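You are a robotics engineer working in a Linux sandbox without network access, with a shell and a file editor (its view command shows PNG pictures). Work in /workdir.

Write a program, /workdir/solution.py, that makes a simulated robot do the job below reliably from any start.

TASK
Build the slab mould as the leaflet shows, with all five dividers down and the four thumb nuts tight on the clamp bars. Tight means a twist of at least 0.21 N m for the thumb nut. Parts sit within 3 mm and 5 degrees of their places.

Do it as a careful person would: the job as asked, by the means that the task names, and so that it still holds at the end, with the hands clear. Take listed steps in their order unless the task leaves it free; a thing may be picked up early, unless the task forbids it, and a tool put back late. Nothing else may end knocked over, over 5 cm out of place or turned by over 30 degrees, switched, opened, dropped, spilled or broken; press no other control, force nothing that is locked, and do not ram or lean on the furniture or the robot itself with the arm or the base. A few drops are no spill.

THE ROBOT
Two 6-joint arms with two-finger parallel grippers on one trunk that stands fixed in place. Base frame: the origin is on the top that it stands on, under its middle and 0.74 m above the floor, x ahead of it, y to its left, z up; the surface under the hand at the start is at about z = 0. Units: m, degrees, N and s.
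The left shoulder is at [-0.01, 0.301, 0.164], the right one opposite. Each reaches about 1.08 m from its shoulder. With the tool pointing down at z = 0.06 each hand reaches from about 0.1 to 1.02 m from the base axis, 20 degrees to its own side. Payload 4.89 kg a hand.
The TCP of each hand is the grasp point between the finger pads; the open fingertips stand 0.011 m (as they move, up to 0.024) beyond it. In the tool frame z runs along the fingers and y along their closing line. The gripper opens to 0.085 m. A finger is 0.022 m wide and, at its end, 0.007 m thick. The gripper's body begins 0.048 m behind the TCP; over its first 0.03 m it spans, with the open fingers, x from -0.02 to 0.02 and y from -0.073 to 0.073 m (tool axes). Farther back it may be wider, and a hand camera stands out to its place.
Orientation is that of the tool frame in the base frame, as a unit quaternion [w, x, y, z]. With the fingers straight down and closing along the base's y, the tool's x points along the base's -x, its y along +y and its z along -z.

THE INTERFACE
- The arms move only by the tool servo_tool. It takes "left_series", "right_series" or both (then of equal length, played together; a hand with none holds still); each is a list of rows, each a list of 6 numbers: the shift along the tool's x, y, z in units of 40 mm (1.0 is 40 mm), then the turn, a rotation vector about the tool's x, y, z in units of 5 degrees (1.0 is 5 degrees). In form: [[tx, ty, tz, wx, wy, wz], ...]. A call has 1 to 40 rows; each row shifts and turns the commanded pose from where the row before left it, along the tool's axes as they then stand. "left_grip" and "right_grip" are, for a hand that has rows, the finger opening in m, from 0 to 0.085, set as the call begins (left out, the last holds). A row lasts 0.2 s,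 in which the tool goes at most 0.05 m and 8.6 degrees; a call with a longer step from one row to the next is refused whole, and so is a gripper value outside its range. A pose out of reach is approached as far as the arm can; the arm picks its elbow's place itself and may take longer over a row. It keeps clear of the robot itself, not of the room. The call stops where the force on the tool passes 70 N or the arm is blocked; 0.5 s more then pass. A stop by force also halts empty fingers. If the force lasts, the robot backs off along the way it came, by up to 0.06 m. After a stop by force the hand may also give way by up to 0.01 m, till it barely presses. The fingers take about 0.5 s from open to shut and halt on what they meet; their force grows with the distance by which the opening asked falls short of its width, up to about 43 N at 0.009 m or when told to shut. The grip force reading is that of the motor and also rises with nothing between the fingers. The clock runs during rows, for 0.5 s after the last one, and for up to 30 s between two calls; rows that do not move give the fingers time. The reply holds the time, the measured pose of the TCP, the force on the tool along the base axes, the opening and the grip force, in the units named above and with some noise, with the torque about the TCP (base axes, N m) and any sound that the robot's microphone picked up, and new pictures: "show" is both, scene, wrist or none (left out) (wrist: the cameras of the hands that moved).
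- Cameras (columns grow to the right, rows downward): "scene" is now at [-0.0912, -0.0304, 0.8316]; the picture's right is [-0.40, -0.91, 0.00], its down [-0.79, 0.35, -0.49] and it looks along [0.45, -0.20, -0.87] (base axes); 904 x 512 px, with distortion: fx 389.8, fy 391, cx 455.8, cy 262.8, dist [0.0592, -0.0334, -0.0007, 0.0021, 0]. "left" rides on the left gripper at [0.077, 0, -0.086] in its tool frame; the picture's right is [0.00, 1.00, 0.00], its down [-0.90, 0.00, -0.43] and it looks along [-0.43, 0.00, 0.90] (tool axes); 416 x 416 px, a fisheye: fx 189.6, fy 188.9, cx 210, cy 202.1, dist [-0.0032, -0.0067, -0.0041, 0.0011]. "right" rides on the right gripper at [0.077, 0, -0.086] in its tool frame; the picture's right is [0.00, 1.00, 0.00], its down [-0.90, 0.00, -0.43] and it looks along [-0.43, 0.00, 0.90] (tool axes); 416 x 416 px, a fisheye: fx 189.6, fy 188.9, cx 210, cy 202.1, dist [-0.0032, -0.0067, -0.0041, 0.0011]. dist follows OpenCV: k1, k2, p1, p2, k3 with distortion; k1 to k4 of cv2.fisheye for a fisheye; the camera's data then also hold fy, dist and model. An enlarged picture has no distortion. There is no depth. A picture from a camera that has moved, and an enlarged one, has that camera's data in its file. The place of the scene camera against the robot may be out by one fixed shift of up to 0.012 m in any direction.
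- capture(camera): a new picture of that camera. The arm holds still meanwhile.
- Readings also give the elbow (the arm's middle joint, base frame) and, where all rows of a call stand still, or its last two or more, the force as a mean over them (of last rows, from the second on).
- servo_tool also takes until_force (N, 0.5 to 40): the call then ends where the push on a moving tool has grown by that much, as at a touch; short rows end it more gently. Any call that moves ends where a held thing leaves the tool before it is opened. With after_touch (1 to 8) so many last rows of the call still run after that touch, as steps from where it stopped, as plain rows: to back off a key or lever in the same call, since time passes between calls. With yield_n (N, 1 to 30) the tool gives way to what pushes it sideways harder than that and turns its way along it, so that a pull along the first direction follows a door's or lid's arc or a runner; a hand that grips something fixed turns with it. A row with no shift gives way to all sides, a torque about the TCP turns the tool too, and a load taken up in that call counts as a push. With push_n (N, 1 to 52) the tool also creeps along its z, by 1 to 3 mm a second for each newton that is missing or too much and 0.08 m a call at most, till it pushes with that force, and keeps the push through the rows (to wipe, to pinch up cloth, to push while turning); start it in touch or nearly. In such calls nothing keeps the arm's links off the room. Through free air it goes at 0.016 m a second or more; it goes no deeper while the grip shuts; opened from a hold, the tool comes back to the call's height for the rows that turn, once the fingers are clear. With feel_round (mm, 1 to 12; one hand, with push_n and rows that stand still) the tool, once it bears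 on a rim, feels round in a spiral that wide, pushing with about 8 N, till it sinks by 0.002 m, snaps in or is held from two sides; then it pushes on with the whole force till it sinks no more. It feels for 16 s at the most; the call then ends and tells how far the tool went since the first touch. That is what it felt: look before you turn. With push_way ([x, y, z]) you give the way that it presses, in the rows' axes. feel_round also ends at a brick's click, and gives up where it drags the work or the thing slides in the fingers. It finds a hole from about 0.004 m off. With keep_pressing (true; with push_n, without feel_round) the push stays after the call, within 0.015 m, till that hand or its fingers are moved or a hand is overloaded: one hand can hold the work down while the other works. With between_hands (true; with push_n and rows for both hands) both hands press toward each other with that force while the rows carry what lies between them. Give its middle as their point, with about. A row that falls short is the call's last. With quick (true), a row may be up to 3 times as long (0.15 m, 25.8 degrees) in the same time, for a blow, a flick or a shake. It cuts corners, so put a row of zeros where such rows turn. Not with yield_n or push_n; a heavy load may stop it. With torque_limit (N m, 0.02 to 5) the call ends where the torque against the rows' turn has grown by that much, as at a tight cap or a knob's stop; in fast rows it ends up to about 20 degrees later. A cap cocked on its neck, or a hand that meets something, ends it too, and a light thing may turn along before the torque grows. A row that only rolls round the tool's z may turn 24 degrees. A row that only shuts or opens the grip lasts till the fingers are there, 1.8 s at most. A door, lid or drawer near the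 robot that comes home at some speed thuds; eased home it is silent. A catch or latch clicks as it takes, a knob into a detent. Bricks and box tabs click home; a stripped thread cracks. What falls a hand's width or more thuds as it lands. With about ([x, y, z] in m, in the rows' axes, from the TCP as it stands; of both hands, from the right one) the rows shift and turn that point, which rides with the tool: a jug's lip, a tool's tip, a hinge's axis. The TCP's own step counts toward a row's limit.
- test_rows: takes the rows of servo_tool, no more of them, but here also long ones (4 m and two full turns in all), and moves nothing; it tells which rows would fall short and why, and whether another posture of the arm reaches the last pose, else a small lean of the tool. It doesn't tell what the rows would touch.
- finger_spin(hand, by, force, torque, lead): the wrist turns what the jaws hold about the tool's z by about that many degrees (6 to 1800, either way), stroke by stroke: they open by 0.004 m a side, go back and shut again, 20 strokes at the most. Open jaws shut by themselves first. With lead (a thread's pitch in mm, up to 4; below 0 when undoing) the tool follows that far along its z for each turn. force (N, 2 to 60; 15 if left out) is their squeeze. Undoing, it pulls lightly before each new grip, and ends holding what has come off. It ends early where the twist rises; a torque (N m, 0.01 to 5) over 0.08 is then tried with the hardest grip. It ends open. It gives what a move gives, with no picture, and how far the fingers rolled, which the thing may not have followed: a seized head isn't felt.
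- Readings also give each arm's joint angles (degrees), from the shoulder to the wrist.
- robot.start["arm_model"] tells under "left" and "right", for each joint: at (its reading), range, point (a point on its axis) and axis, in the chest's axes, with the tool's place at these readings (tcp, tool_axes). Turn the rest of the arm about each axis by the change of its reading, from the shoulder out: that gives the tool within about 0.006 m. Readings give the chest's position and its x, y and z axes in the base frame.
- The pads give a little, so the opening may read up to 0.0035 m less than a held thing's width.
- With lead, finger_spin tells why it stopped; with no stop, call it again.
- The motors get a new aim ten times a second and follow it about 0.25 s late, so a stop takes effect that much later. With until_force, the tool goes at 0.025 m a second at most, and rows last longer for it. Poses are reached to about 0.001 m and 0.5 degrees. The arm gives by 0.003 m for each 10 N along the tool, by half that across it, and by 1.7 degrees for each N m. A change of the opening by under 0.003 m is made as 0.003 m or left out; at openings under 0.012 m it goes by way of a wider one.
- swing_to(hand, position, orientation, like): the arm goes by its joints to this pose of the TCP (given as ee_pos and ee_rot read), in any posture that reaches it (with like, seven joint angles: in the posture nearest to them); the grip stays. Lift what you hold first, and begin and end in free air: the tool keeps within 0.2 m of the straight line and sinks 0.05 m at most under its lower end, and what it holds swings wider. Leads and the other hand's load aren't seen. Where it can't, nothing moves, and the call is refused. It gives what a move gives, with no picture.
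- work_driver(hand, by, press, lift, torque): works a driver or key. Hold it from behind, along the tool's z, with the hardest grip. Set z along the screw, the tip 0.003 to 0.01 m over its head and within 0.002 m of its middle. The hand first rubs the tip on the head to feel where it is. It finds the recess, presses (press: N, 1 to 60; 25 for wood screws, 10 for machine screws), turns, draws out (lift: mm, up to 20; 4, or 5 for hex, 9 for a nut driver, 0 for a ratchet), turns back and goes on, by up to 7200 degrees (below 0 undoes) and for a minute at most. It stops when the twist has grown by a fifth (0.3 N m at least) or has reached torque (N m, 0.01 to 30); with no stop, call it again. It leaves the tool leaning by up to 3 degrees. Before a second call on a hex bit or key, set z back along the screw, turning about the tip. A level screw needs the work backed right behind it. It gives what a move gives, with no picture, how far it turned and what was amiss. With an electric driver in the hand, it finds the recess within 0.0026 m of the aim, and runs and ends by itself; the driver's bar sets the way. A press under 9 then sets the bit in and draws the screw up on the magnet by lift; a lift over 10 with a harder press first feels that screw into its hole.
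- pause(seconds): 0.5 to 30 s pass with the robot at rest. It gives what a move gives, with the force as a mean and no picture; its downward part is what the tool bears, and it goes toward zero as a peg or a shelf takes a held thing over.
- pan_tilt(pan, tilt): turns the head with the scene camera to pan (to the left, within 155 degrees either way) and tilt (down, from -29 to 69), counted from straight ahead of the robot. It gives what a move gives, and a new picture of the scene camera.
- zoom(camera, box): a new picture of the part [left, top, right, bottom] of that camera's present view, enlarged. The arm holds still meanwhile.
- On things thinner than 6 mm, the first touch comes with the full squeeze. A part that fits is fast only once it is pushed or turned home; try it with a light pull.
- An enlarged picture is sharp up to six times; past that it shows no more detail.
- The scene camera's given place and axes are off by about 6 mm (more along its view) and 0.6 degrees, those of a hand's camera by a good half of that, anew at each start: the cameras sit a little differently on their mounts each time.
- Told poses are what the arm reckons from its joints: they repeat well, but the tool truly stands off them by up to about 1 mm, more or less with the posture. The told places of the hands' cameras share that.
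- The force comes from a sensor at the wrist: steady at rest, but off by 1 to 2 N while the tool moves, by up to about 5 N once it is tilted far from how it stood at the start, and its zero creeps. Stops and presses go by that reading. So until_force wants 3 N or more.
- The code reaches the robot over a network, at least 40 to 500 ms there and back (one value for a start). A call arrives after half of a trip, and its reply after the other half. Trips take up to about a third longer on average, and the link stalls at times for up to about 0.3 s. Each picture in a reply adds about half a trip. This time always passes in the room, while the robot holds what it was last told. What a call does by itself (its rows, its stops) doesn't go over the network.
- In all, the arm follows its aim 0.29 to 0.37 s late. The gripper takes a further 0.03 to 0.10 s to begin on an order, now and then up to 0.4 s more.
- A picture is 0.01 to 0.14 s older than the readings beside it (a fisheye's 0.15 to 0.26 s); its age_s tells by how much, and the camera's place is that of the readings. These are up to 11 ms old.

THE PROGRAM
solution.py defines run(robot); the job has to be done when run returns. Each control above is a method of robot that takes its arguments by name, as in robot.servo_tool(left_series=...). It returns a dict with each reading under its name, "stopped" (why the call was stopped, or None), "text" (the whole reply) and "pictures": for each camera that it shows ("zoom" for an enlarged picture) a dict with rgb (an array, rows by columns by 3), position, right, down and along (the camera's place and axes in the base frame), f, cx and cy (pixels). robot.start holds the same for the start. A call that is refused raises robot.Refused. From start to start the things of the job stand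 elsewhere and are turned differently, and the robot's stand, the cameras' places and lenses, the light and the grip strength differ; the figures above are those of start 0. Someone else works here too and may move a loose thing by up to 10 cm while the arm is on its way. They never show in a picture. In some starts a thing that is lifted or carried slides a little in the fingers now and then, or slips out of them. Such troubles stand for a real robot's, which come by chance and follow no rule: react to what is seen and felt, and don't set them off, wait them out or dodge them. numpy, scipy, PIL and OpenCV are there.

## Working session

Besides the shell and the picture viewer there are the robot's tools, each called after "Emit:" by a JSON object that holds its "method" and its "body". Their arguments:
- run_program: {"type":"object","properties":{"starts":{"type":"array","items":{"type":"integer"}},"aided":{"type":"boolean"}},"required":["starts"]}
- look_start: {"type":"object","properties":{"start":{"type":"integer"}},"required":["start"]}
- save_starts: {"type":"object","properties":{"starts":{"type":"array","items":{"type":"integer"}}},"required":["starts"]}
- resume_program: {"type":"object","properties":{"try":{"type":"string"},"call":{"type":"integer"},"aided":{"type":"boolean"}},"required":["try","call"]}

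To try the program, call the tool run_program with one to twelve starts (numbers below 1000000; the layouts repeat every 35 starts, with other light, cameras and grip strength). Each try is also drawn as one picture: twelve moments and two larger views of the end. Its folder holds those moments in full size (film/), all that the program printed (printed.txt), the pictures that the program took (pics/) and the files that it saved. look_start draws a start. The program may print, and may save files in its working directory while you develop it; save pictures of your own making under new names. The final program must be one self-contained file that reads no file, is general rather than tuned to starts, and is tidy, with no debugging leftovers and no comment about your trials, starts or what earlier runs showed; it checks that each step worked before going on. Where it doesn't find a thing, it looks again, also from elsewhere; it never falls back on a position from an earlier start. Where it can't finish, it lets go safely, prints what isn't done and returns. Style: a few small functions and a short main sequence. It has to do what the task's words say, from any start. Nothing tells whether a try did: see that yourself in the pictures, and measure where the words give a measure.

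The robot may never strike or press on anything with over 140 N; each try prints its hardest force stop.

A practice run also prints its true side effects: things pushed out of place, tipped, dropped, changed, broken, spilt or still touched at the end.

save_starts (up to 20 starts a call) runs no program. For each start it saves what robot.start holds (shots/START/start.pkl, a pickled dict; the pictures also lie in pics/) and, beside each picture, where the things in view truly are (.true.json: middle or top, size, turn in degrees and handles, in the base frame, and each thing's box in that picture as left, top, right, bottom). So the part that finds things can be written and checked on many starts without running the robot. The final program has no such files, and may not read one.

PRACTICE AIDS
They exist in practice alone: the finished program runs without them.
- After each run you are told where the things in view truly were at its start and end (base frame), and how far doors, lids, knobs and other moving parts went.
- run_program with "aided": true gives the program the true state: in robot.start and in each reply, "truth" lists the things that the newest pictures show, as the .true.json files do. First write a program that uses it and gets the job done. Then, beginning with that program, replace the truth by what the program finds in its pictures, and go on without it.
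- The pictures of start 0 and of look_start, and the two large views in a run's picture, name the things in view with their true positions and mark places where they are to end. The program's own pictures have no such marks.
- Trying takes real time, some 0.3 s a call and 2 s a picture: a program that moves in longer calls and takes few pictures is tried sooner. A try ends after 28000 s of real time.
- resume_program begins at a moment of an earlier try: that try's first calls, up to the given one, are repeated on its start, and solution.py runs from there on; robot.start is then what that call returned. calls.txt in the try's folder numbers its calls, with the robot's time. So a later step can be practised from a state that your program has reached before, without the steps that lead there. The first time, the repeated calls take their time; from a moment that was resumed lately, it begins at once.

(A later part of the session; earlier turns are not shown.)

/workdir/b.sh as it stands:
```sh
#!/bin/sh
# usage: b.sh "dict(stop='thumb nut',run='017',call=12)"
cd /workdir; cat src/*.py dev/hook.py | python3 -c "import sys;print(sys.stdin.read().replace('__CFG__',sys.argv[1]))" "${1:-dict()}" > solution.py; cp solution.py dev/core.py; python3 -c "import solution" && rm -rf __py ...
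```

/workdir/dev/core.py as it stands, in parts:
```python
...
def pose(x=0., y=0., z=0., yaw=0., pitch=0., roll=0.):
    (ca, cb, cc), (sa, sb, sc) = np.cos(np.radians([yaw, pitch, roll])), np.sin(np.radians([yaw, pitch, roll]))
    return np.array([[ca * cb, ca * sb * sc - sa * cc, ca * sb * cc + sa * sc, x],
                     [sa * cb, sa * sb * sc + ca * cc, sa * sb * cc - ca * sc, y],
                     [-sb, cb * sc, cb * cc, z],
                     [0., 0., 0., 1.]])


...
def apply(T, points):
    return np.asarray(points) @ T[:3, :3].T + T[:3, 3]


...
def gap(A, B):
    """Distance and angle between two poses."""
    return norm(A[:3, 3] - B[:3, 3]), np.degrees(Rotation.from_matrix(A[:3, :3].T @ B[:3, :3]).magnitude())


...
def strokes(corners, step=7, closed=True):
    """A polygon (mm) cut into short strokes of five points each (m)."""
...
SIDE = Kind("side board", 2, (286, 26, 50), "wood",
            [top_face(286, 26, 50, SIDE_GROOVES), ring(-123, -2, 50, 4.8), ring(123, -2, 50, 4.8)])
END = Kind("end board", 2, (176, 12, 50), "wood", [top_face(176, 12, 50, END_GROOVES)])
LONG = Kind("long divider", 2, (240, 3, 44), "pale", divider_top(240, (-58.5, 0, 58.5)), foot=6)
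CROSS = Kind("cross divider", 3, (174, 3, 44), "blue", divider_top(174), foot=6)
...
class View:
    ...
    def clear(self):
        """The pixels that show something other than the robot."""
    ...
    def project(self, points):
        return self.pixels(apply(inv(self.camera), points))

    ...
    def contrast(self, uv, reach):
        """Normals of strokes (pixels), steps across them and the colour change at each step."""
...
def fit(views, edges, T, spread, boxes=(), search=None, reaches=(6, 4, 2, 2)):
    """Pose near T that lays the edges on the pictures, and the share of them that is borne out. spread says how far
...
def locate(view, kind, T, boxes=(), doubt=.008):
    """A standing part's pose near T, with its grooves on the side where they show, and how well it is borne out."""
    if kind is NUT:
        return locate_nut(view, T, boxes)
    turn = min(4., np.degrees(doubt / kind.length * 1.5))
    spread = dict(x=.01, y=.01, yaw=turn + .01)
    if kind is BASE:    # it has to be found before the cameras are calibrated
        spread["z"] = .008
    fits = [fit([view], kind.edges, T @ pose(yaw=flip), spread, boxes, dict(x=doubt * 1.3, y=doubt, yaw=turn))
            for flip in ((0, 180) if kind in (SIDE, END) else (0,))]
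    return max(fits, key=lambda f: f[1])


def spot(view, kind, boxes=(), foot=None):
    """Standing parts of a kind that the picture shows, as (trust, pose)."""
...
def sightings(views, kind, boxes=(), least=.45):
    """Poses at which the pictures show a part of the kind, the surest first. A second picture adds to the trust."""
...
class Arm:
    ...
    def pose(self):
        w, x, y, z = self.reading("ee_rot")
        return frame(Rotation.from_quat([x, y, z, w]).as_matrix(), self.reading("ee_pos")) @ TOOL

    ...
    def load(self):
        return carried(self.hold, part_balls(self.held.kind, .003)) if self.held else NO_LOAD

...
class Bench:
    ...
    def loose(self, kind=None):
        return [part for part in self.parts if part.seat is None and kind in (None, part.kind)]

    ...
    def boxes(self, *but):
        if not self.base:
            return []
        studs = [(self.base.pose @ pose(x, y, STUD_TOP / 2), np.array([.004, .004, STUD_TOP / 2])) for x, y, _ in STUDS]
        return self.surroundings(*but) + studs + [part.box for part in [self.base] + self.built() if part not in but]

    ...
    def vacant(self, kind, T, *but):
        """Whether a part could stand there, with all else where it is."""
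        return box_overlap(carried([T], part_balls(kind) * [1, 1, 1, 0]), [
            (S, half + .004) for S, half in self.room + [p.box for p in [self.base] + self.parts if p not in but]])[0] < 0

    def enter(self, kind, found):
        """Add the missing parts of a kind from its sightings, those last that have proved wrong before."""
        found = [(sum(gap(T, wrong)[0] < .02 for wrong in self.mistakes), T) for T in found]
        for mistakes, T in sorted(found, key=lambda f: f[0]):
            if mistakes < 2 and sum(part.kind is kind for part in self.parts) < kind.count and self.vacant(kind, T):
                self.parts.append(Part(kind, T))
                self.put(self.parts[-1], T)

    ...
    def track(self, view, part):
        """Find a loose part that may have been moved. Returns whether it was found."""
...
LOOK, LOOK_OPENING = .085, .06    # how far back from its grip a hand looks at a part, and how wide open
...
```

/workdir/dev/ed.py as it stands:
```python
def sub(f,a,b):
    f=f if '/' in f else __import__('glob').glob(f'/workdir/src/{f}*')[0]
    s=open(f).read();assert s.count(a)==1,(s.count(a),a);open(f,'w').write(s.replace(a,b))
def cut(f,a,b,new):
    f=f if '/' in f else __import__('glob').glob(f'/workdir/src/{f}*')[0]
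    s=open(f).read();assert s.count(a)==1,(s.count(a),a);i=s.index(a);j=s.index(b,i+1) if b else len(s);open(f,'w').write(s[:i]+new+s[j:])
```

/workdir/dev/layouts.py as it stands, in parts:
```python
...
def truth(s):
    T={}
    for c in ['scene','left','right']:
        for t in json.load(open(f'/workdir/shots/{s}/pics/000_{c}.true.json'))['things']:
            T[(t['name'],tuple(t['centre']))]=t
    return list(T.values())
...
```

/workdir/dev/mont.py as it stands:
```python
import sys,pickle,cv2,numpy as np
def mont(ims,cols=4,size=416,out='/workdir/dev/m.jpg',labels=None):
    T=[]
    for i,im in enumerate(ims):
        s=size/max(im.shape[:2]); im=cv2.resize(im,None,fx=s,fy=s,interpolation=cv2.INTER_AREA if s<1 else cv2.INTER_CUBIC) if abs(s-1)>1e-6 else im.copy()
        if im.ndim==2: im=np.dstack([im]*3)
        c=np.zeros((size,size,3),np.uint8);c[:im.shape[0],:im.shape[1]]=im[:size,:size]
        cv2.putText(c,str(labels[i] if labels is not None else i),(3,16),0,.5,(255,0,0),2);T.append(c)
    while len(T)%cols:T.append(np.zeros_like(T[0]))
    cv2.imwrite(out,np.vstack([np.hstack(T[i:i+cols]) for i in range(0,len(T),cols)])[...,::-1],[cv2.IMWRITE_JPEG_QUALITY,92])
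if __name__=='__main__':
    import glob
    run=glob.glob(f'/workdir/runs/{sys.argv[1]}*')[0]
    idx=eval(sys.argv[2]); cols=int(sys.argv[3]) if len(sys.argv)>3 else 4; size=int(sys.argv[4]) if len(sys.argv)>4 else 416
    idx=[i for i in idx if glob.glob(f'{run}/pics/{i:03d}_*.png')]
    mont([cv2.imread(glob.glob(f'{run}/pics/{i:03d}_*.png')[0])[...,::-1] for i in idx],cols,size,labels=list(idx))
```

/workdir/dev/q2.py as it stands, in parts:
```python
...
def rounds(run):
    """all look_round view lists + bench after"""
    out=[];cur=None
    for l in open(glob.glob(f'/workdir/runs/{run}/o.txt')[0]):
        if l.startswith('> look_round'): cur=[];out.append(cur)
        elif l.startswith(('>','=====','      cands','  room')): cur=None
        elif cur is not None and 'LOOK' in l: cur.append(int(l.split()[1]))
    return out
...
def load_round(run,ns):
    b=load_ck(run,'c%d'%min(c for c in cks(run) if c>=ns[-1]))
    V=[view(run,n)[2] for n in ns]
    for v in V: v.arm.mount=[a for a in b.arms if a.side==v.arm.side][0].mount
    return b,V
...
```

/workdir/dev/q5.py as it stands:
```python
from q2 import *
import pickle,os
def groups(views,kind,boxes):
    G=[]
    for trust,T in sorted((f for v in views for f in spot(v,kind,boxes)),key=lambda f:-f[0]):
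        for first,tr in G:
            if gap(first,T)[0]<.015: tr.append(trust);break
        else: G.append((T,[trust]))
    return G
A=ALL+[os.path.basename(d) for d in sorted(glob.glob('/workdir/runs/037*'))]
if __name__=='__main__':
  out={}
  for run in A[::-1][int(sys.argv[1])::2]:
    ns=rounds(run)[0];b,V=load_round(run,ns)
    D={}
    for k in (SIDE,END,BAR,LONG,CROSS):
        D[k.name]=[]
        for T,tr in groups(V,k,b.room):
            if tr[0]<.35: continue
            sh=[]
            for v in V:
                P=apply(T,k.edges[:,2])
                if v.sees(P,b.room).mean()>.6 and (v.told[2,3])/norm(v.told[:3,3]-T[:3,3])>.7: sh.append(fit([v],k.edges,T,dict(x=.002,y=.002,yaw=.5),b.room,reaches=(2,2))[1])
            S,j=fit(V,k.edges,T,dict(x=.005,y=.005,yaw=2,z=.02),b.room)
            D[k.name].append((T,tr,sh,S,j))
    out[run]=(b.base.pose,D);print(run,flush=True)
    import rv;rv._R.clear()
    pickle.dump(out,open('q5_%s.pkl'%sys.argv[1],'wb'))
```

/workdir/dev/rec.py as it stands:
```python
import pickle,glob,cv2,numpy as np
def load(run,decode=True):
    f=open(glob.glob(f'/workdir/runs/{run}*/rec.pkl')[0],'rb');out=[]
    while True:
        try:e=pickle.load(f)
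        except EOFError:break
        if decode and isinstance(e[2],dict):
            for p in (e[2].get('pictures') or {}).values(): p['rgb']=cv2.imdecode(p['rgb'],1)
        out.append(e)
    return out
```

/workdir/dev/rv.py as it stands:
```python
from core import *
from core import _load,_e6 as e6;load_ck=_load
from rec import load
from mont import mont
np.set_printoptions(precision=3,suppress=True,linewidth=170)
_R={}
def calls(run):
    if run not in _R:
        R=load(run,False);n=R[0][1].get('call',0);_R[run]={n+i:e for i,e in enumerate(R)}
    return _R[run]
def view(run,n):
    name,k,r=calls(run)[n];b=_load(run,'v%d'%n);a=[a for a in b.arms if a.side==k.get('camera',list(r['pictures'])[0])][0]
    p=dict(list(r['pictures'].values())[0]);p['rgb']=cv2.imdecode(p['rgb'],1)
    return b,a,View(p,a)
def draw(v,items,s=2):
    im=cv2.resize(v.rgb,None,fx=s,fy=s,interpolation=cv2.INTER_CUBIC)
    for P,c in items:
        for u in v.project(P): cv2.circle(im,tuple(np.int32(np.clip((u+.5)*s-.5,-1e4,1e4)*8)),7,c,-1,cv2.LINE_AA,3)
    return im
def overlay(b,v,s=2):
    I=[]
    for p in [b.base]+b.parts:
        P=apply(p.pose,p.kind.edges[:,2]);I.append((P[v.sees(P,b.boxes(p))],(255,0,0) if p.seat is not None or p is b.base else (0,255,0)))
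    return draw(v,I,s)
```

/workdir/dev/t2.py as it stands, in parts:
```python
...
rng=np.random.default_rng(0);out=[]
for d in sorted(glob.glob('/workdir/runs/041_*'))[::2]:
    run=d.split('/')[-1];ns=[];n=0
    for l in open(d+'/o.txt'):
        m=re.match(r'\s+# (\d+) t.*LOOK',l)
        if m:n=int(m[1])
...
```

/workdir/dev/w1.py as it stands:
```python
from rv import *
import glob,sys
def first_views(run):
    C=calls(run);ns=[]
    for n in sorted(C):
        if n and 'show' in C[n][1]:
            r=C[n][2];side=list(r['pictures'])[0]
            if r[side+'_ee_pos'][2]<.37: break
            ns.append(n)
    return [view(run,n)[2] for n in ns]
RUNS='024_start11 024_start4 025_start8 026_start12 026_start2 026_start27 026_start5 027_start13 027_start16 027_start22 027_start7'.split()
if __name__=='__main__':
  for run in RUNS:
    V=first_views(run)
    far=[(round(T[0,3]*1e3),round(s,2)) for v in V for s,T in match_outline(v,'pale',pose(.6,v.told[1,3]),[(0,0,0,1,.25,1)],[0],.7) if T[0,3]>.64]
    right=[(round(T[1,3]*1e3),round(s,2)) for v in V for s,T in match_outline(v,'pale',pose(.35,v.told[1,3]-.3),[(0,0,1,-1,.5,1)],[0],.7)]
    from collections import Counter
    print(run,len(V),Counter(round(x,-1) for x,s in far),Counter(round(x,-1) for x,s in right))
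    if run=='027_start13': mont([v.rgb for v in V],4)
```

View /workdir/dev/m.jpg

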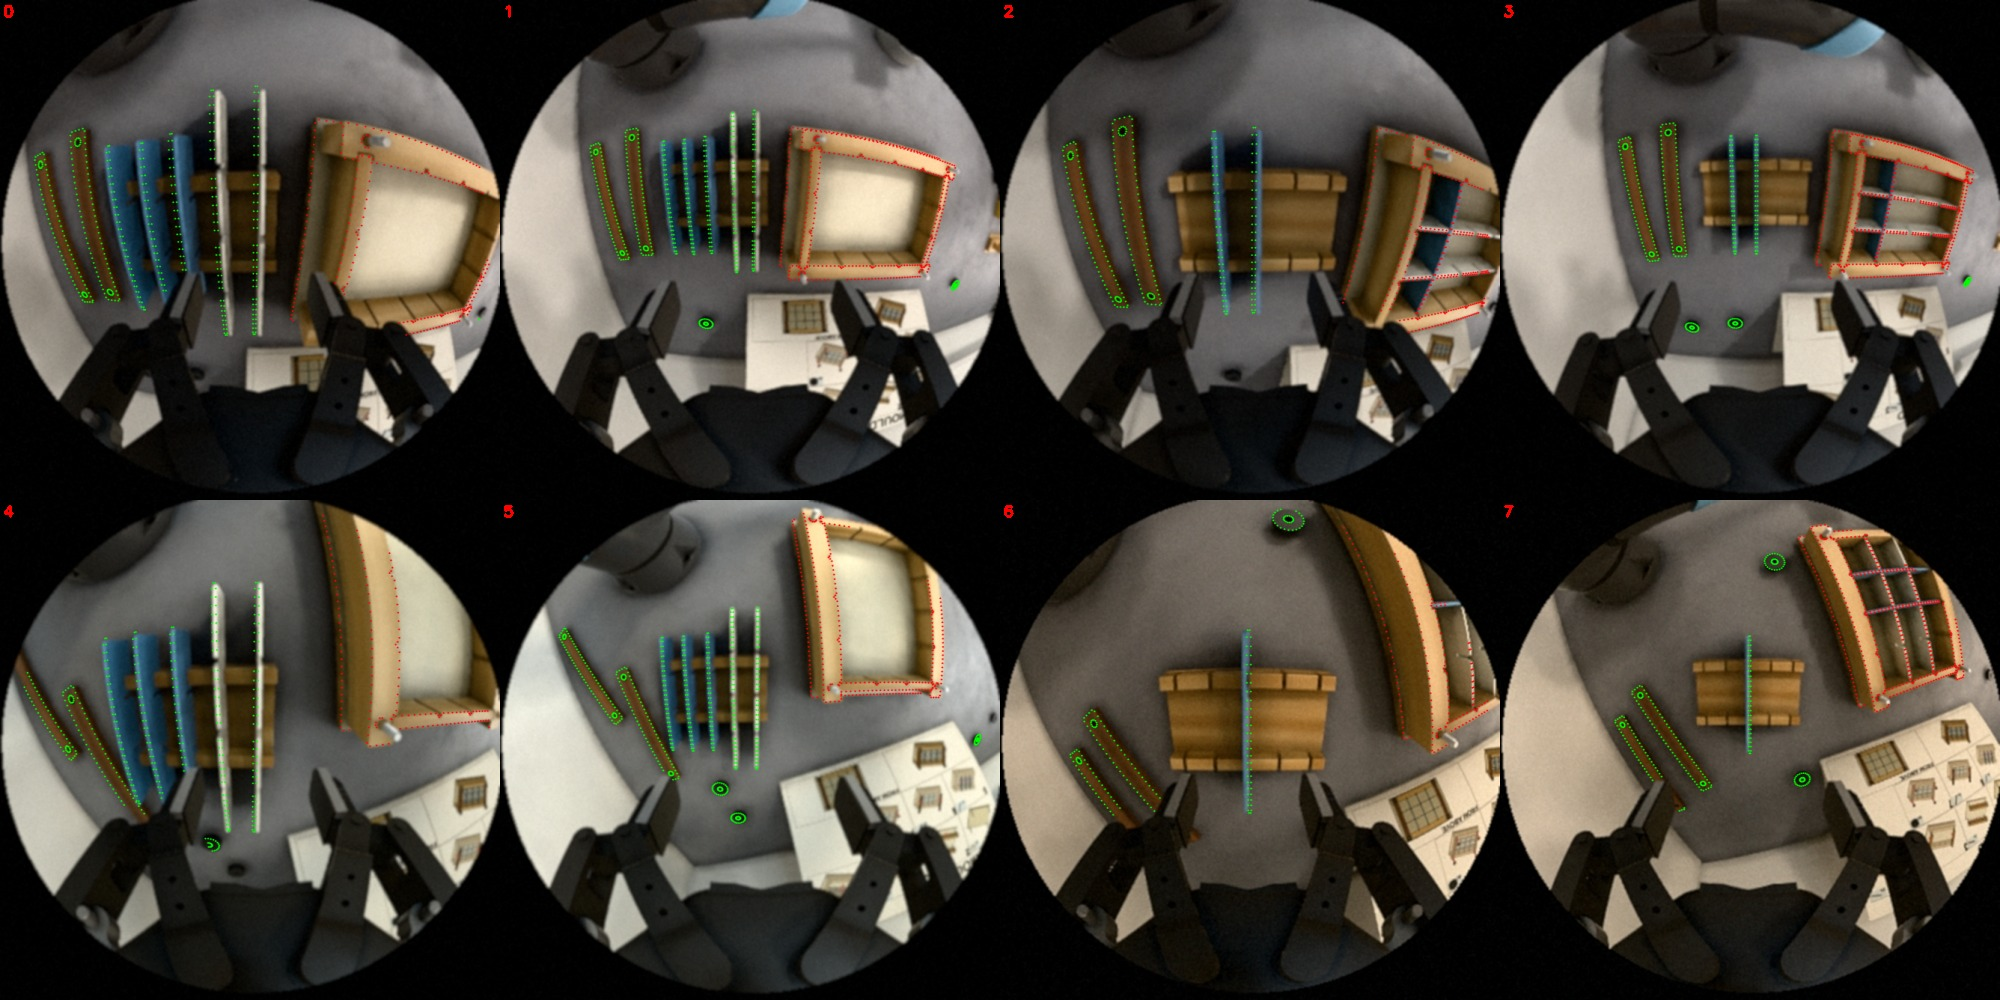

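```bash
cd /workdir/dev; cat > t3.py <<'E'
from rv import *
import re,glob,rv,pickle
out=[]
for d in sorted(glob.glob('/workdir/runs/041_*')+glob.glob('/workdir/runs/037_*')):
    run=d.split('/')[-1];ns=[];on=None
    for l in open(d+'/o.txt'):
        m=re.match(r'> (inspect|take) grip \S+ \w+ (long|cross) divider\[(\S+) (\S+)',l)
        if m: on=(m[1],m[2],float(m[3])/1e3,float(m[4])/1e3)
        elif l[0] in '>=': on=None
        m=re.match(r'\s+# (\d+) t.*LOOK',l)
        if m and on:
            ns.append((int(m[1]),on))
            if on[0]=='take': on=None
    row=[]
    for n,(w,k,x,y) in ns:
        b,a,v=view(run,n);p=min(b.loose(),key=lambda p:norm(p.pose[:2,3]-[x,y]))
        if not p.kind.foot: continue
        uv=v.project(apply(p.pose,strokes([(-70,0,44),(-10,0,44)],30,False)))
        nrm,steps,ch=v.contrast(uv,12);c=ch.mean(0)
        pk=[i for i in range(1,len(c)-1) if c[i]>=c[i-1] and c[i]>c[i+1]];pk=sorted(pk,key=lambda i:-c[i])[:2]
        true=norm(np.diff(v.project(apply(p.pose,[(-.04,-.0015,.044),(-.04,.0015,.044)])),axis=0))
        row.append('%s%.1f/%.1f'%(k[0],abs(steps[pk[0]]-steps[pk[1]]),true))
        out.append((run,n,w,b.parts.index(p)))
    print(run,*row)
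    rv._R.clear()
pickle.dump(out,open('t3.pkl','wb'))
E
time python3 t3.py
```

```text
037_start102 l4.5/2.8 l13.0/1.8 l4.0/3.2 l7.5/5.9 l4.0/3.2 l7.0/5.8 c4.0/3.2 c7.5/5.9 c4.5/3.2 c7.5/5.9 c4.5/3.2 c7.5/5.9
037_start44 l4.0/3.3 l8.0/6.1 l5.0/3.3 l8.0/6.1 c5.5/3.3 c9.0/6.1 c4.5/3.3 c8.5/6.1 c4.0/3.3 c8.0/6.1
037_start49 l4.5/3.4 l7.0/6.6 l5.5/3.3 l4.0/2.4 l8.5/6.1 c4.5/3.4 c8.0/6.5 c5.0/3.4 c8.5/6.6 c4.5/3.4 c7.5/6.6
037_start50 l4.5/3.2 l6.5/6.0 l4.0/3.2 l6.5/5.9 c3.5/3.2 c6.5/5.9 c4.0/3.1 c8.0/5.5 c4.0/3.3 c8.0/6.1
037_start56 l4.0/3.3 l7.0/6.1 l4.0/3.3 l7.0/6.1 c3.5/3.3 c7.0/6.2 c3.5/3.3 c7.0/6.2 c4.0/3.3 c7.5/6.2
037_start58 l4.0/3.2 l7.5/5.8 l4.5/32.1 l3.5/3.2 l6.0/5.9 l3.5/3.2 l7.0/5.8 c4.0/3.2 c6.5/5.8 c4.0/3.2 c7.0/5.8 c4.0/3.2 c7.0/5.8
037_start61 l8.5/3.2 l5.5/1.9 l2.5/2.6 l3.0/1.7 l4.0/3.2 l6.5/5.9 l4.5/3.2 l7.0/5.9 l4.5/3.2 l7.0/5.9 c4.5/3.3 c7.5/5.9 c4.5/3.2 c7.0/5.9 c4.0/3.2 c7.0/5.9
037_start69 l3.5/2.9 l6.0/5.1 l3.5/2.4 l2.5/1.6 l4.0/3.4 c4.5/3.0 c6.5/5.0 c4.0/2.9 c6.5/5.1 c4.0/2.9 c7.0/5.0
037_start70 l4.5/3.1 l6.5/5.6 l5.0/3.1 l7.5/5.6 c4.5/3.1 c7.5/5.6 c4.0/3.1 c6.5/5.6 c4.0/3.1 c7.0/5.6
037_start80 l4.0/3.3 l6.5/6.1 l4.0/3.3 l7.0/6.1 c3.5/3.3 c6.5/6.0 c4.0/3.3 c7.0/6.0 c3.0/3.3 c7.0/6.1
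041_start17 l4.5/3.3 l7.5/6.2 l4.5/3.3 l7.5/6.3 c4.0/3.3 c7.5/6.3 c4.0/3.3 c7.5/6.2 c4.5/3.3 c7.5/6.3
041_start18 l4.0/3.2 l7.5/5.8 l4.0/3.2 l7.5/5.9 c4.0/3.2 c7.0/5.9 c3.5/3.2 c6.5/5.9 c3.5/3.2 c6.0/5.9
041_start19 l4.5/3.3 l4.0/1.9 l5.0/3.3 l8.0/6.0 l4.5/3.3 l7.0/6.1 c4.5/3.3 c7.0/6.0 c5.5/3.3 c3.5/1.9 c4.5/3.3 c7.5/6.1 c4.5/3.3 c7.5/6.1
041_start24 l4.5/3.3 l3.5/1.9 l5.5/3.3 l8.5/6.1 l4.0/3.2 l6.5/5.8 c3.5/3.2 c6.5/5.9 c3.5/3.2 c6.5/5.9 c4.0/3.2 c6.5/5.9
041_start28 l4.0/3.3 l7.0/6.1 l3.5/3.2 l6.0/5.7 c4.0/3.2 c6.0/5.7 c3.5/3.2 c7.0/5.8 c3.5/2.7 c5.0/4.0
041_start29 l4.5/3.2 l6.5/5.9 l3.5/3.2 l6.5/5.9 c4.5/3.2 c6.5/5.9 c4.0/3.2 c7.0/5.8 c5.5/3.2 c3.5/1.9 c5.0/3.2 c8.5/5.9
041_start30 l5.0/3.2 l7.0/5.8 l4.5/3.2 l7.0/5.9 c4.5/3.2 c7.5/5.9 c5.0/3.1 c7.0/5.6 c4.5/3.1 c6.5/5.5
041_start31 l3.5/3.1 l7.0/5.6 l3.5/3.1 l6.5/5.6 c4.5/3.1 c7.5/5.6 c4.0/3.1 c7.0/5.6 c3.5/3.1 c7.0/5.6
041_start33 l5.5/3.3 l6.5/6.0 l4.5/3.3 l7.0/6.0 c4.5/3.3 c7.0/6.0 c4.0/3.3 c7.0/6.1 c4.5/3.3 c7.0/6.0
041_start60 l4.5/3.1 l6.5/5.5 l4.5/3.1 l7.0/5.5 c4.5/3.1 c6.5/5.5 c3.5/3.1 c6.5/5.5 c4.5/3.1 c6.5/5.5
041_start91 l3.5/3.2 l6.5/5.7 l4.0/3.2 l6.0/5.7 c3.5/3.2 c6.5/5.7 c4.0/3.2 c6.5/5.7 c3.5/3.2 c6.5/5.7
041_start96 l3.0/2.7 l5.0/4.3 l4.5/3.3 l7.0/6.2 c4.0/3.3 c7.5/6.3 c4.0/3.3 c7.5/6.2 c4.5/3.3 c7.5/6.3
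real	0m5.932s
user	0m4.093s
sys	0m1.732s
```

```bash
cd /workdir/dev; cat > t4.py <<'E'
from rv import *
import rv,pickle,core
D=pickle.load(open('t3.pkl','rb'));last=None;R=[]
for run,n,w,i in D:
    if run!=last: rv._R.clear();last=run;print('\n',run,end=' ')
    b,a,v=view(run,n);p=b.parts[i]
    if w=='take':
        T,s=locate(v,p.kind,p.pose,b.boxes(p),.003);print('t%.0f'%(s*100),end=' ');R.append((0,s,0))
    else:
        tr=max([t for t,T in spot(v,p.kind,b.room,p.pose[2,3]) if gap(T,p.pose)[0]<.015],default=0)
        ok=b.track(v,p);T,s=locate(v,p.kind,p.pose,b.boxes(p),.003)
        print('%s%.0f/%.0f%s'%(p.kind.name[0],tr*100,s*100,'' if ok else '!'),end=' ');R.append((1,s,tr))
R=np.array(R);print()
for k in (0,1): print(np.percentile(R[R[:,0]==k,1:],[3,10,50],axis=0).T)
E
python3 t4.py | tail -5; cat > e1.py <<'E'
from ed import *
sub('25','''    fits = [fit([view], kind.edges, T @ pose(yaw=flip), spread, boxes, dict(x=doubt * 1.3, y=doubt, yaw=turn))
            for flip in ((0, 180) if kind in (SIDE, END) else (0,))]
''','''    flips = (0, 180) if kind in (SIDE, END) else (0,)
    widths = (1.2, 1.7) if kind.foot else (1,)    # blur and a slight lean make a divider look thicker than it is
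    fits = [fit([view], kind.edges * [1, width, 1], T @ pose(yaw=flip), spread, boxes, dict(x=doubt * 1.3, y=doubt, yaw=turn))
            for flip in flips for width in widths]
''')
E
python3 e1.py; ../b.sh; time python3 t4.py
```

```text
 041_start96 l88/100 t100 l86/100 t100 c93/100 t100 c88/100 t97 c86/100 t100 
[[0.687 0.816 1.   ]
 [0.    0.    0.   ]]
[[0.585 0.788 1.   ]
 [0.271 0.602 0.836]]

 037_start102 l47/86! l55/88! l81/100 t100 l84/100 t100 c91/100 t100 c91/100 t97 c89/100 t100 
 037_start44 l84/100 t100 l85/100 t100 c92/100 t100 c87/100 t100 c93/100 t100 
 037_start49 l76/100 t100 l80/100 l85/100 t97 c90/100 t100 c86/100 t100 c83/100 t100 
 037_start50 l72/100 t100 l82/100 t100 c88/100 t100 c83/100 t100 c79/100 t100 
 037_start56 l82/100 t100 l85/97 t100 c93/100 t100 c87/100 t100 c89/100 t100 
 037_start58 l79/100 t100 t92 l74/100 t100 l78/100 t100 c85/100 t100 c86/100 t100 c74/100 t100 
 037_start61 l0/56! l0/67! l0/62! l0/52! l86/100 t100 l78/100 t100 l86/100 t100 c83/100 t100 c91/100 t100 c82/100 t100 
 037_start69 l85/100 t100 l59/100! l74/100 t100 c95/100 t100 c89/100 t100 c89/100 t100 
 037_start70 l76/98 t100 l74/100 t100 c84/100 t100 c90/100 t100 c88/100 t100 
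 037_start80 l82/100 t100 l73/100 t100 c82/100 t100 c83/100 t100 c81/100 t100 
 041_start17 l89/100 t100 l89/100 t100 c93/100 t100 c90/98 t100 c85/100 t100 
 041_start18 l80/100 t100 l73/100 t100 c84/100 t100 c82/100 t100 c84/100 t94 
 041_start19 l83/100 l87/100 l83/100 t92 l79/100 t100 c89/100 t100 c84/98 c86/96 c84/100 t100 c86/100 t100 
 041_start24 l89/100 l92/100 l89/100 t97 l78/100 t100 c93/100 t100 c90/100 t100 c90/100 t97 
 041_start28 l78/100 t100 l72/100 t100 c83/100 t100 c88/100 t100 c74/100 t97 
 041_start29 l79/100 t100 l81/100 t100 c93/100 t100 c88/100 t100 c89/98 c95/100 c85/100 t91 
 041_start30 l88/100 t100 l89/100 t100 c92/100 t100 c94/100 t100 c84/100 t100 
 041_start31 l91/100 t100 l87/100 t98 c88/100 t100 c87/100 t100 c89/100 t100 
 041_start33 l91/100 t100 l84/100 t100 c93/100 t100 c92/100 t100 c90/98 t100 
 041_start60 l90/100 t100 l87/100 t100 c87/98 t100 c80/100 t100 c84/100 t100 
 041_start91 l89/98 t100 l86/97 t100 c90/100 t100 c88/100 t100 c84/100 t100 
 041_start96 l88/100 t100 l86/100 t100 c93/100 t100 c88/100 t100 c86/100 t100 
[[0.95 1.   1.  ]
 [0.   0.   0.  ]]
[[0.824 0.981 1.   ]
 [0.384 0.738 0.856]]
real	1m53.485s
user	2m48.425s
sys	0m18.049s
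```

```bash
cd /workdir/dev; cat q2.py q7.py; cat layouts.py | head -30
```

```text
from w1 import *
from layouts import truth
import re
def rounds(run):
    """all look_round view lists + bench after"""
    out=[];cur=None
    for l in open(glob.glob(f'/workdir/runs/{run}/o.txt')[0]):
        if l.startswith('> look_round'): cur=[];out.append(cur)
        elif l.startswith(('>','=====','      cands','  room')): cur=None
        elif cur is not None and 'LOOK' in l: cur.append(int(l.split()[1]))
    return out
def cks(run): return [int(l.split('call')[1].split()[0]) for l in open(f'/workdir/runs/{run}/o.txt') if l.startswith('=====')]
def load_round(run,ns):
    b=load_ck(run,'c%d'%min(c for c in cks(run) if c>=ns[-1]))
    V=[view(run,n)[2] for n in ns]
    for v in V: v.arm.mount=[a for a in b.arms if a.side==v.arm.side][0].mount
    return b,V
def lumpiness(views,T,boxes):
    points=T[:3,3]+np.array(list(itertools.product((0,-.002,.002),(0,-.002,.002),(KNOB,))))
    seen=[v.sees(points[:1],boxes)[0] for v in views]
    return (sum(roundness(v,points) for v,s in zip(views,seen) if s)/(sum(seen)+1)+np.zeros(9)).max(),sum(seen)
ALL=RUNS+'034_start20 034_start32 036_start36 036_start38 036_start41 036_start45 036_start67'.split()
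if __name__=='__main__':
  for run in ALL[int(sys.argv[1])::2]:
    s=int(run.split('start')[1])%35
    tr=[t['centre'][:2] for t in truth(s) if t['name']=='thumb nut']+[[.672,-.781]]*(s==32)
    for ns in rounds(run)[:(3 if run[:3]=='036' else 1)]:
        b,V=load_round(run,ns)
        b.parts=[p for p in b.parts if p.kind is not NUT or p.seat is not None]
        out=[]
        for T in sightings(V,NUT,b.boxes()):
            d=min(norm(T[:2,3]-t) for t in tr);l,n=lumpiness(V,T,b.boxes())
            out.append('%s%.2f/%d c%.0f%s'%('T' if d<.015 else 'F',l,n,b.from_clutter(T[:3,3]+[0,0,.01])*1e3,'' if d<.015 else str((T[:2,3]*1e3).round().astype(int))))
        print(run,ns[0],*out,sep=' | ',flush=True)
from q5 import *
import core,time
D={**pickle.load(open('q5_0.pkl','rb')),**pickle.load(open('q5_1.pkl','rb'))}
S0=core.sightings
for run in A[::-1][int(sys.argv[1])::2]:
    ns=rounds(run)[0];b,V=load_round(run,ns);s=int(run.split('start')[1])%35;AT=truth(s)+[dict(name='thumb nut',centre=[.672,-.781])]*(s==32)
    G=D[run][1];b.parts=[];b.ready=False;b.mistakes=[];b.rack={};b.base.pose=pose(*[t for t in AT if 'base' in t['name']][0]['centre'][:2],0,[t for t in AT if 'base' in t['name']][0]['yaw'])
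    for a in b.arms:a.held=None
    NS=[]
    def sg(views,kind,boxes=(),foot=None):
        if kind is NUT:
            b.clutter=clutter_distance(views,b.boxes());return S0(views,kind,boxes)
        return [g[0] for g in sorted(G[kind.name],key=lambda g:-g[1][0]-.3*sum(g[1][1:2])) if g[1][0]>.38]
    core.sightings=sg;en=Bench.enter;o=[]
    def enter(self,kind,found):
        found=list(found);tr=[t['centre'][:2] for t in AT if t['name']==kind.name]
        for T in found:
            d=min(norm(T[:2,3]-t) for t in tr)
            if kind is NUT: o.append('%s%.0f'%('n' if d<.015 else 'FN(r%.0f)'%(gap(T,b.base.pose)[0]*1e3),b.from_clutter(T[:3,3]+[0,0,.01])*1e3))
        en(self,kind,found)
        for T in found:
            if kind is not NUT and b.vacant(kind,T): o.append('spare %s r%.0f'%(kind.name[:4],gap(T,b.base.pose)[0]*1e3))
        for p in b.loose(kind):
            d=min(norm(p.pose[:2,3]-t) for t in tr)
            if d>.008: o.append('FALSE %s %.0f'%(kind.name[:4],d*1e3))
        if len(b.loose(kind))<kind.count: o.append('MISS '+kind.name[:4])
    Bench.enter=enter;t=time.time();Bench.take_stock.__closure__ and None
    import io,contextlib
    with contextlib.redirect_stdout(io.StringIO()): b.take_stock(V)
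    Bench.enter=en;print(run[:3],run[9:],*o,flush=True)
    import rv;rv._R.clear()
import json,glob,numpy as np,cv2,pickle
def truth(s):
    T={}
    for c in ['scene','left','right']:
        for t in json.load(open(f'/workdir/shots/{s}/pics/000_{c}.true.json'))['things']:
            T[(t['name'],tuple(t['centre']))]=t
    return list(T.values())
if __name__=='__main__':
    ims=[]
    for s in range(35):
        T=truth(s)
        from collections import Counter
        d=pickle.load(open(f'/workdir/shots/{s}/start.pkl','rb'))
        b=[t for t in T if 'base' in t['name']][0]
        print(s,len(T),b['centre'],b['yaw'],sorted(set((t['name'],tuple(t['size']),t['tilt']) for t in T)) if s==0 else len(set((t['name'],tuple(t['size']),t['tilt']) for t in T+truth(0))),d['left_ee_pos'],d['right_ee_pos'],d['head pan, tilt'],d['chest position'],d['pictures']['scene']['position'])
        im=np.full((240,360,3),255,np.uint8)
        P=lambda x,y:(int(120-y*250),int(225-x*250))
        for t in T:
            c=t['centre'];a=np.radians(t['yaw']);u=np.array([np.cos(a),np.sin(a)]);v=np.array([-u[1],u[0]])
            pts=[P(*(np.array(c[:2])+i*u*t['size'][0]/2+j*v*t['size'][1]/2)) for i,j in[(1,1),(1,-1),(-1,-1),(-1,1)]]
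            col={'sl':(0,0,0),'si':(0,128,255),'en':(0,200,0),'cl':(0,0,160),'lo':(128,128,128),'cr':(255,0,0),'th':(255,0,255)}.get(t['name'][:2],(0,255,255))
            cv2.polylines(im,[np.array(pts)],True,col,1)
        cv2.circle(im,P(.06,.42),18,(0,0,0));cv2.circle(im,P(.06,-.42),18,(0,0,0));cv2.circle(im,P(0,0),3,(0,0,0))
        cv2.putText(im,str(s),(5,20),0,.6,(0,0,0));cv2.rectangle(im,(0,0),(359,239),(200,200,200))
        ims.append(im)
    cv2.imwrite('/workdir/dev/layouts.png',np.vstack([np.hstack(ims[i*5:i*5+5]) for i in range(7)]))
```

```bash
cd /workdir/dev; cat > t5.py <<'E'
from q2 import *
import rv
for run in [d.split('/')[-1] for d in sorted(glob.glob('/workdir/runs/041_*')+glob.glob('/workdir/runs/037_*'))][int(sys.argv[1])::2]:
    ns=rounds(run)[0];b,V=load_round(run,ns);s=int(run.split('start')[1])%35;AT=truth(s)
    b.parts=[p for p in b.parts if p.kind in (SIDE,END)];b.rack={};o=[]
    for kind in (LONG,CROSS):
        tr=[t['centre'][:2] for t in AT if t['name']==kind.name];keep=[]
        for T in sightings(V,kind,b.room,.38):
            if not b.vacant(kind,T): continue
            d=min(norm(T[:2,3]-t) for t in tr)
            F=[fit(V,kind.edges*[1,w,1],T,dict(x=.005,y=.005,z=.02,yaw=2),b.boxes()) for w in (1,1.7)]
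            if d<.012: keep.append(T)
            o.append('%s%s %s'%(kind.name[0],'%.0f'%(d*1e3) if d<.012 else 'FALSE','/'.join('%.0f(%.0f)'%(s*100,(S-T)[2,3]*1e3) for S,s in F)))
        b.enter(kind,keep)
    print(run[:3],run[9:],*o,sep=' | ',flush=True);rv._R.clear()
E
export OMP_NUM_THREADS=1; time (python3 t5.py 0 > t5a.txt & python3 t5.py 1 > t5b.txt; wait); cat t5a.txt t5b.txt
```

```text
037 | 102 | lFALSE 94(-23)/83(-13) | l3 100(1)/93(-1) | l3 100(0)/91(-2) | lFALSE 98(-25)/82(-21) | lFALSE 96(-22)/85(-19) | lFALSE 57(-5)/60(-6) | lFALSE 65(-2)/58(-3) | lFALSE 60(-24)/50(-18) | lFALSE 57(-4)/59(-9) | lFALSE 86(-24)/69(-22) | c3 99(1)/97(-1) | c3 99(0)/99(-2)
037 | 49 | l3 97(-0)/92(2) | l4 98(-3)/90(-0) | lFALSE 69(-0)/66(2) | lFALSE 96(-45)/67(-35) | lFALSE 60(-9)/54(-9) | c2 100(-1)/89(1) | c5 97(-1)/75(-3) | c6 99(-1)/74(-3)
037 | 56 | l7 97(2)/99(2) | l7 98(0)/97(1) | lFALSE 93(2)/92(2) | lFALSE 82(-0)/77(1) | lFALSE 88(-52)/65(-41) | lFALSE 98(0)/83(0) | lFALSE 97(1)/66(1) | lFALSE 99(0)/81(0) | lFALSE 97(-23)/88(-25) | lFALSE 85(-24)/76(-34) | lFALSE 70(-24)/74(-37) | lFALSE 67(3)/67(2) | lFALSE 78(3)/80(2) | lFALSE 73(3)/73(2) | c7 94(1)/97(-1) | c6 95(3)/99(2) | c7 100(2)/100(2)
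037 | 61 | l4 100(2)/95(2) | l3 100(1)/94(1) | lFALSE 94(-27)/76(-23) | c5 99(-1)/99(-0) | c4 98(2)/93(3) | c4 99(2)/95(3)
037 | 70 | l5 83(2)/89(2) | l1 86(1)/87(1) | lFALSE 96(-26)/75(-27) | lFALSE 95(-47)/72(-44) | lFALSE 97(-48)/76(-45) | lFALSE 75(-1)/68(1) | lFALSE 60(6)/67(2) | lFALSE 60(4)/67(2) | lFALSE 97(-47)/69(-42) | lFALSE 95(-26)/81(-22) | lFALSE 61(5)/62(2) | c2 81(5)/92(2) | c2 87(7)/92(3) | c3 95(4)/93(2)
041 | 17 | l2 96(3)/91(1) | l2 92(2)/87(1) | lFALSE 98(-45)/88(-41) | lFALSE 98(-45)/86(-40) | lFALSE 90(3)/88(1) | lFALSE 68(3)/65(1) | lFALSE 97(-44)/83(-38) | lFALSE 86(3)/83(1) | c0 95(5)/95(1) | c1 97(3)/93(1) | c2 97(3)/91(1)
041 | 19 | l1 86(5)/91(2) | l2 84(-1)/91(1) | lFALSE 64(5)/64(2) | lFALSE 78(5)/81(2) | lFALSE 81(4)/74(1) | lFALSE 52(-13)/50(-14) | c1 88(0)/96(2) | c3 88(5)/88(2) | c1 92(6)/95(3)
041 | 28 | l3 99(0)/94(2) | l3 100(3)/87(2) | lFALSE 80(3)/75(2) | lFALSE 74(4)/72(3) | lFALSE 88(-36)/76(-24) | lFALSE 97(-43)/86(-41) | lFALSE 76(2)/74(3) | lFALSE 98(-42)/75(-28) | lFALSE 95(-43)/69(-33) | lFALSE 79(-13)/74(-11) | lFALSE 73(4)/72(1) | c1 96(3)/90(2) | c2 95(4)/95(3) | c4 93(3)/91(2)
041 | 30 | l0 84(5)/84(2) | l2 98(-2)/87(1) | lFALSE 59(5)/60(2) | lFALSE 98(-48)/83(-44) | lFALSE 75(5)/73(2) | lFALSE 70(-2)/62(1) | c4 95(7)/87(3) | c3 81(5)/82(1) | c1 97(-0)/85(2)
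041 | 33 | l1 93(5)/88(1) | l1 87(-0)/87(1) | lFALSE 80(5)/75(1) | lFALSE 65(4)/66(1) | lFALSE 96(-48)/77(-38) | lFALSE 68(5)/63(2) | lFALSE 99(-43)/87(-40) | lFALSE 97(-44)/78(-35) | c2 89(5)/88(2) | c1 82(1)/84(1) | c1 84(1)/89(1)
041 | 91 | l6 96(1)/98(-1) | l6 99(-4)/99(-2) | lFALSE 84(-4)/76(-2) | lFALSE 76(-24)/73(-26) | lFALSE 80(-15)/66(-20) | lFALSE 97(-26)/89(-26) | lFALSE 86(1)/89(-1) | lFALSE 67(-3)/67(-8) | lFALSE 75(0)/77(-1) | c4 86(0)/94(-3) | c5 93(1)/99(-1) | c5 92(1)/98(-1)
037 | 44 | l1 92(4)/91(1) | l0 89(3)/94(0) | lFALSE 71(4)/70(2) | lFALSE 69(3)/73(1) | lFALSE 69(5)/63(2) | lFALSE 97(-23)/79(-19) | lFALSE 48(4)/49(2) | c2 81(4)/88(0) | c1 86(0)/88(1) | c9 85(4)/86(1)
037 | 50 | l0 92(3)/92(2) | l4 98(-1)/86(1) | lFALSE 77(3)/76(2) | lFALSE 91(2)/92(2) | lFALSE 98(-44)/81(-38) | lFALSE 97(-25)/85(-28) | lFALSE 67(-9)/62(-11) | lFALSE 64(-0)/61(-2) | c0 97(1)/96(3) | c2 97(1)/91(2) | c2 100(1)/96(2)
037 | 58 | l3 94(2)/91(1) | l2 92(3)/96(1) | lFALSE 72(3)/71(1) | lFALSE 70(4)/71(1) | lFALSE 76(4)/75(1) | lFALSE 74(4)/74(1) | lFALSE 94(-26)/86(-20) | lFALSE 92(-46)/72(-43) | lFALSE 71(3)/69(1) | c2 96(-1)/96(-1) | c1 97(3)/98(1) | c1 98(2)/98(1)
037 | 69 | l2 100(-2)/91(-4) | l2 100(-1)/92(-3) | lFALSE 77(1)/59(1) | lFALSE 95(-1)/89(-5) | lFALSE 68(5)/63(1) | lFALSE 98(-26)/80(-26) | lFALSE 90(-1)/84(-3) | c2 100(-1)/92(-3) | c2 100(-1)/92(-2) | c2 96(1)/93(3)
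037 | 80 | l4 100(1)/81(-1) | l3 100(0)/74(-1) | lFALSE 90(-11)/80(-11) | lFALSE 98(-42)/77(-38) | lFALSE 98(-44)/89(-44) | lFALSE 98(-45)/75(-40) | lFALSE 97(-45)/75(-48) | lFALSE 66(8)/65(8) | lFALSE 53(-4)/47(-2) | c3 100(0)/83(-2) | c3 99(1)/88(-7) | c1 99(-0)/96(-5)
041 | 18 | l1 100(0)/93(2) | l3 99(-1)/80(-3) | lFALSE 84(-1)/71(-3) | lFALSE 97(-47)/77(-43) | lFALSE 97(-28)/68(-26) | lFALSE 65(2)/60(3) | lFALSE 79(-1)/62(-3) | c1 98(-0)/95(2) | c1 97(1)/91(3) | c1 95(5)/97(4)
041 | 24 | l1 98(1)/96(0) | l3 96(-3)/95(-0) | lFALSE 71(-9)/62(-33) | lFALSE 83(1)/81(1) | lFALSE 77(1)/75(0) | lFALSE 98(-47)/84(-43) | lFALSE 78(1)/80(0) | lFALSE 82(1)/80(0) | lFALSE 76(-3)/68(-1) | lFALSE 65(1)/64(-0) | lFALSE 62(1)/60(-0) | c1 95(1)/97(0) | c2 91(2)/94(0) | c1 100(1)/97(0)
041 | 29 | l3 98(-2)/85(1) | l1 93(4)/89(1) | lFALSE 74(5)/68(1) | lFALSE 71(5)/66(1) | lFALSE 65(-15)/64(-32) | lFALSE 93(-48)/75(-40) | c3 99(-1)/88(0) | c0 94(4)/91(0) | c0 89(5)/89(-0)
041 | 31 | l2 99(-1)/81(-3) | l2 100(0)/82(-2) | lFALSE 95(-24)/82(-22) | lFALSE 96(-49)/75(-45) | lFALSE 86(0)/70(-2) | c1 99(1)/80(-2) | c2 100(1)/85(-2) | c1 98(3)/99(5)
041 | 60 | l4 93(5)/93(1) | l3 87(0)/93(1) | lFALSE 71(5)/73(2) | lFALSE 72(-0)/73(2) | lFALSE 78(-19)/72(-25) | lFALSE 75(5)/76(1) | lFALSE 86(-20)/77(-27) | lFALSE 96(-25)/92(-26) | lFALSE 76(-9)/71(-8) | lFALSE 92(-26)/80(-23) | lFALSE 76(-0)/73(3) | c1 84(4)/94(1) | c5 89(5)/93(2) | c3 88(5)/93(2)
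041 | 96 | l3 100(-1)/99(-2) | l2 100(-3)/99(-3) | lFALSE 64(7)/60(7) | lFALSE 49(-3)/49(-0) | c4 100(-2)/100(-1) | c3 100(-2)/99(-2) | c4 99(-3)/97(-4)
real	1m31.414s
user	2m57.933s
sys	0m1.621s
```

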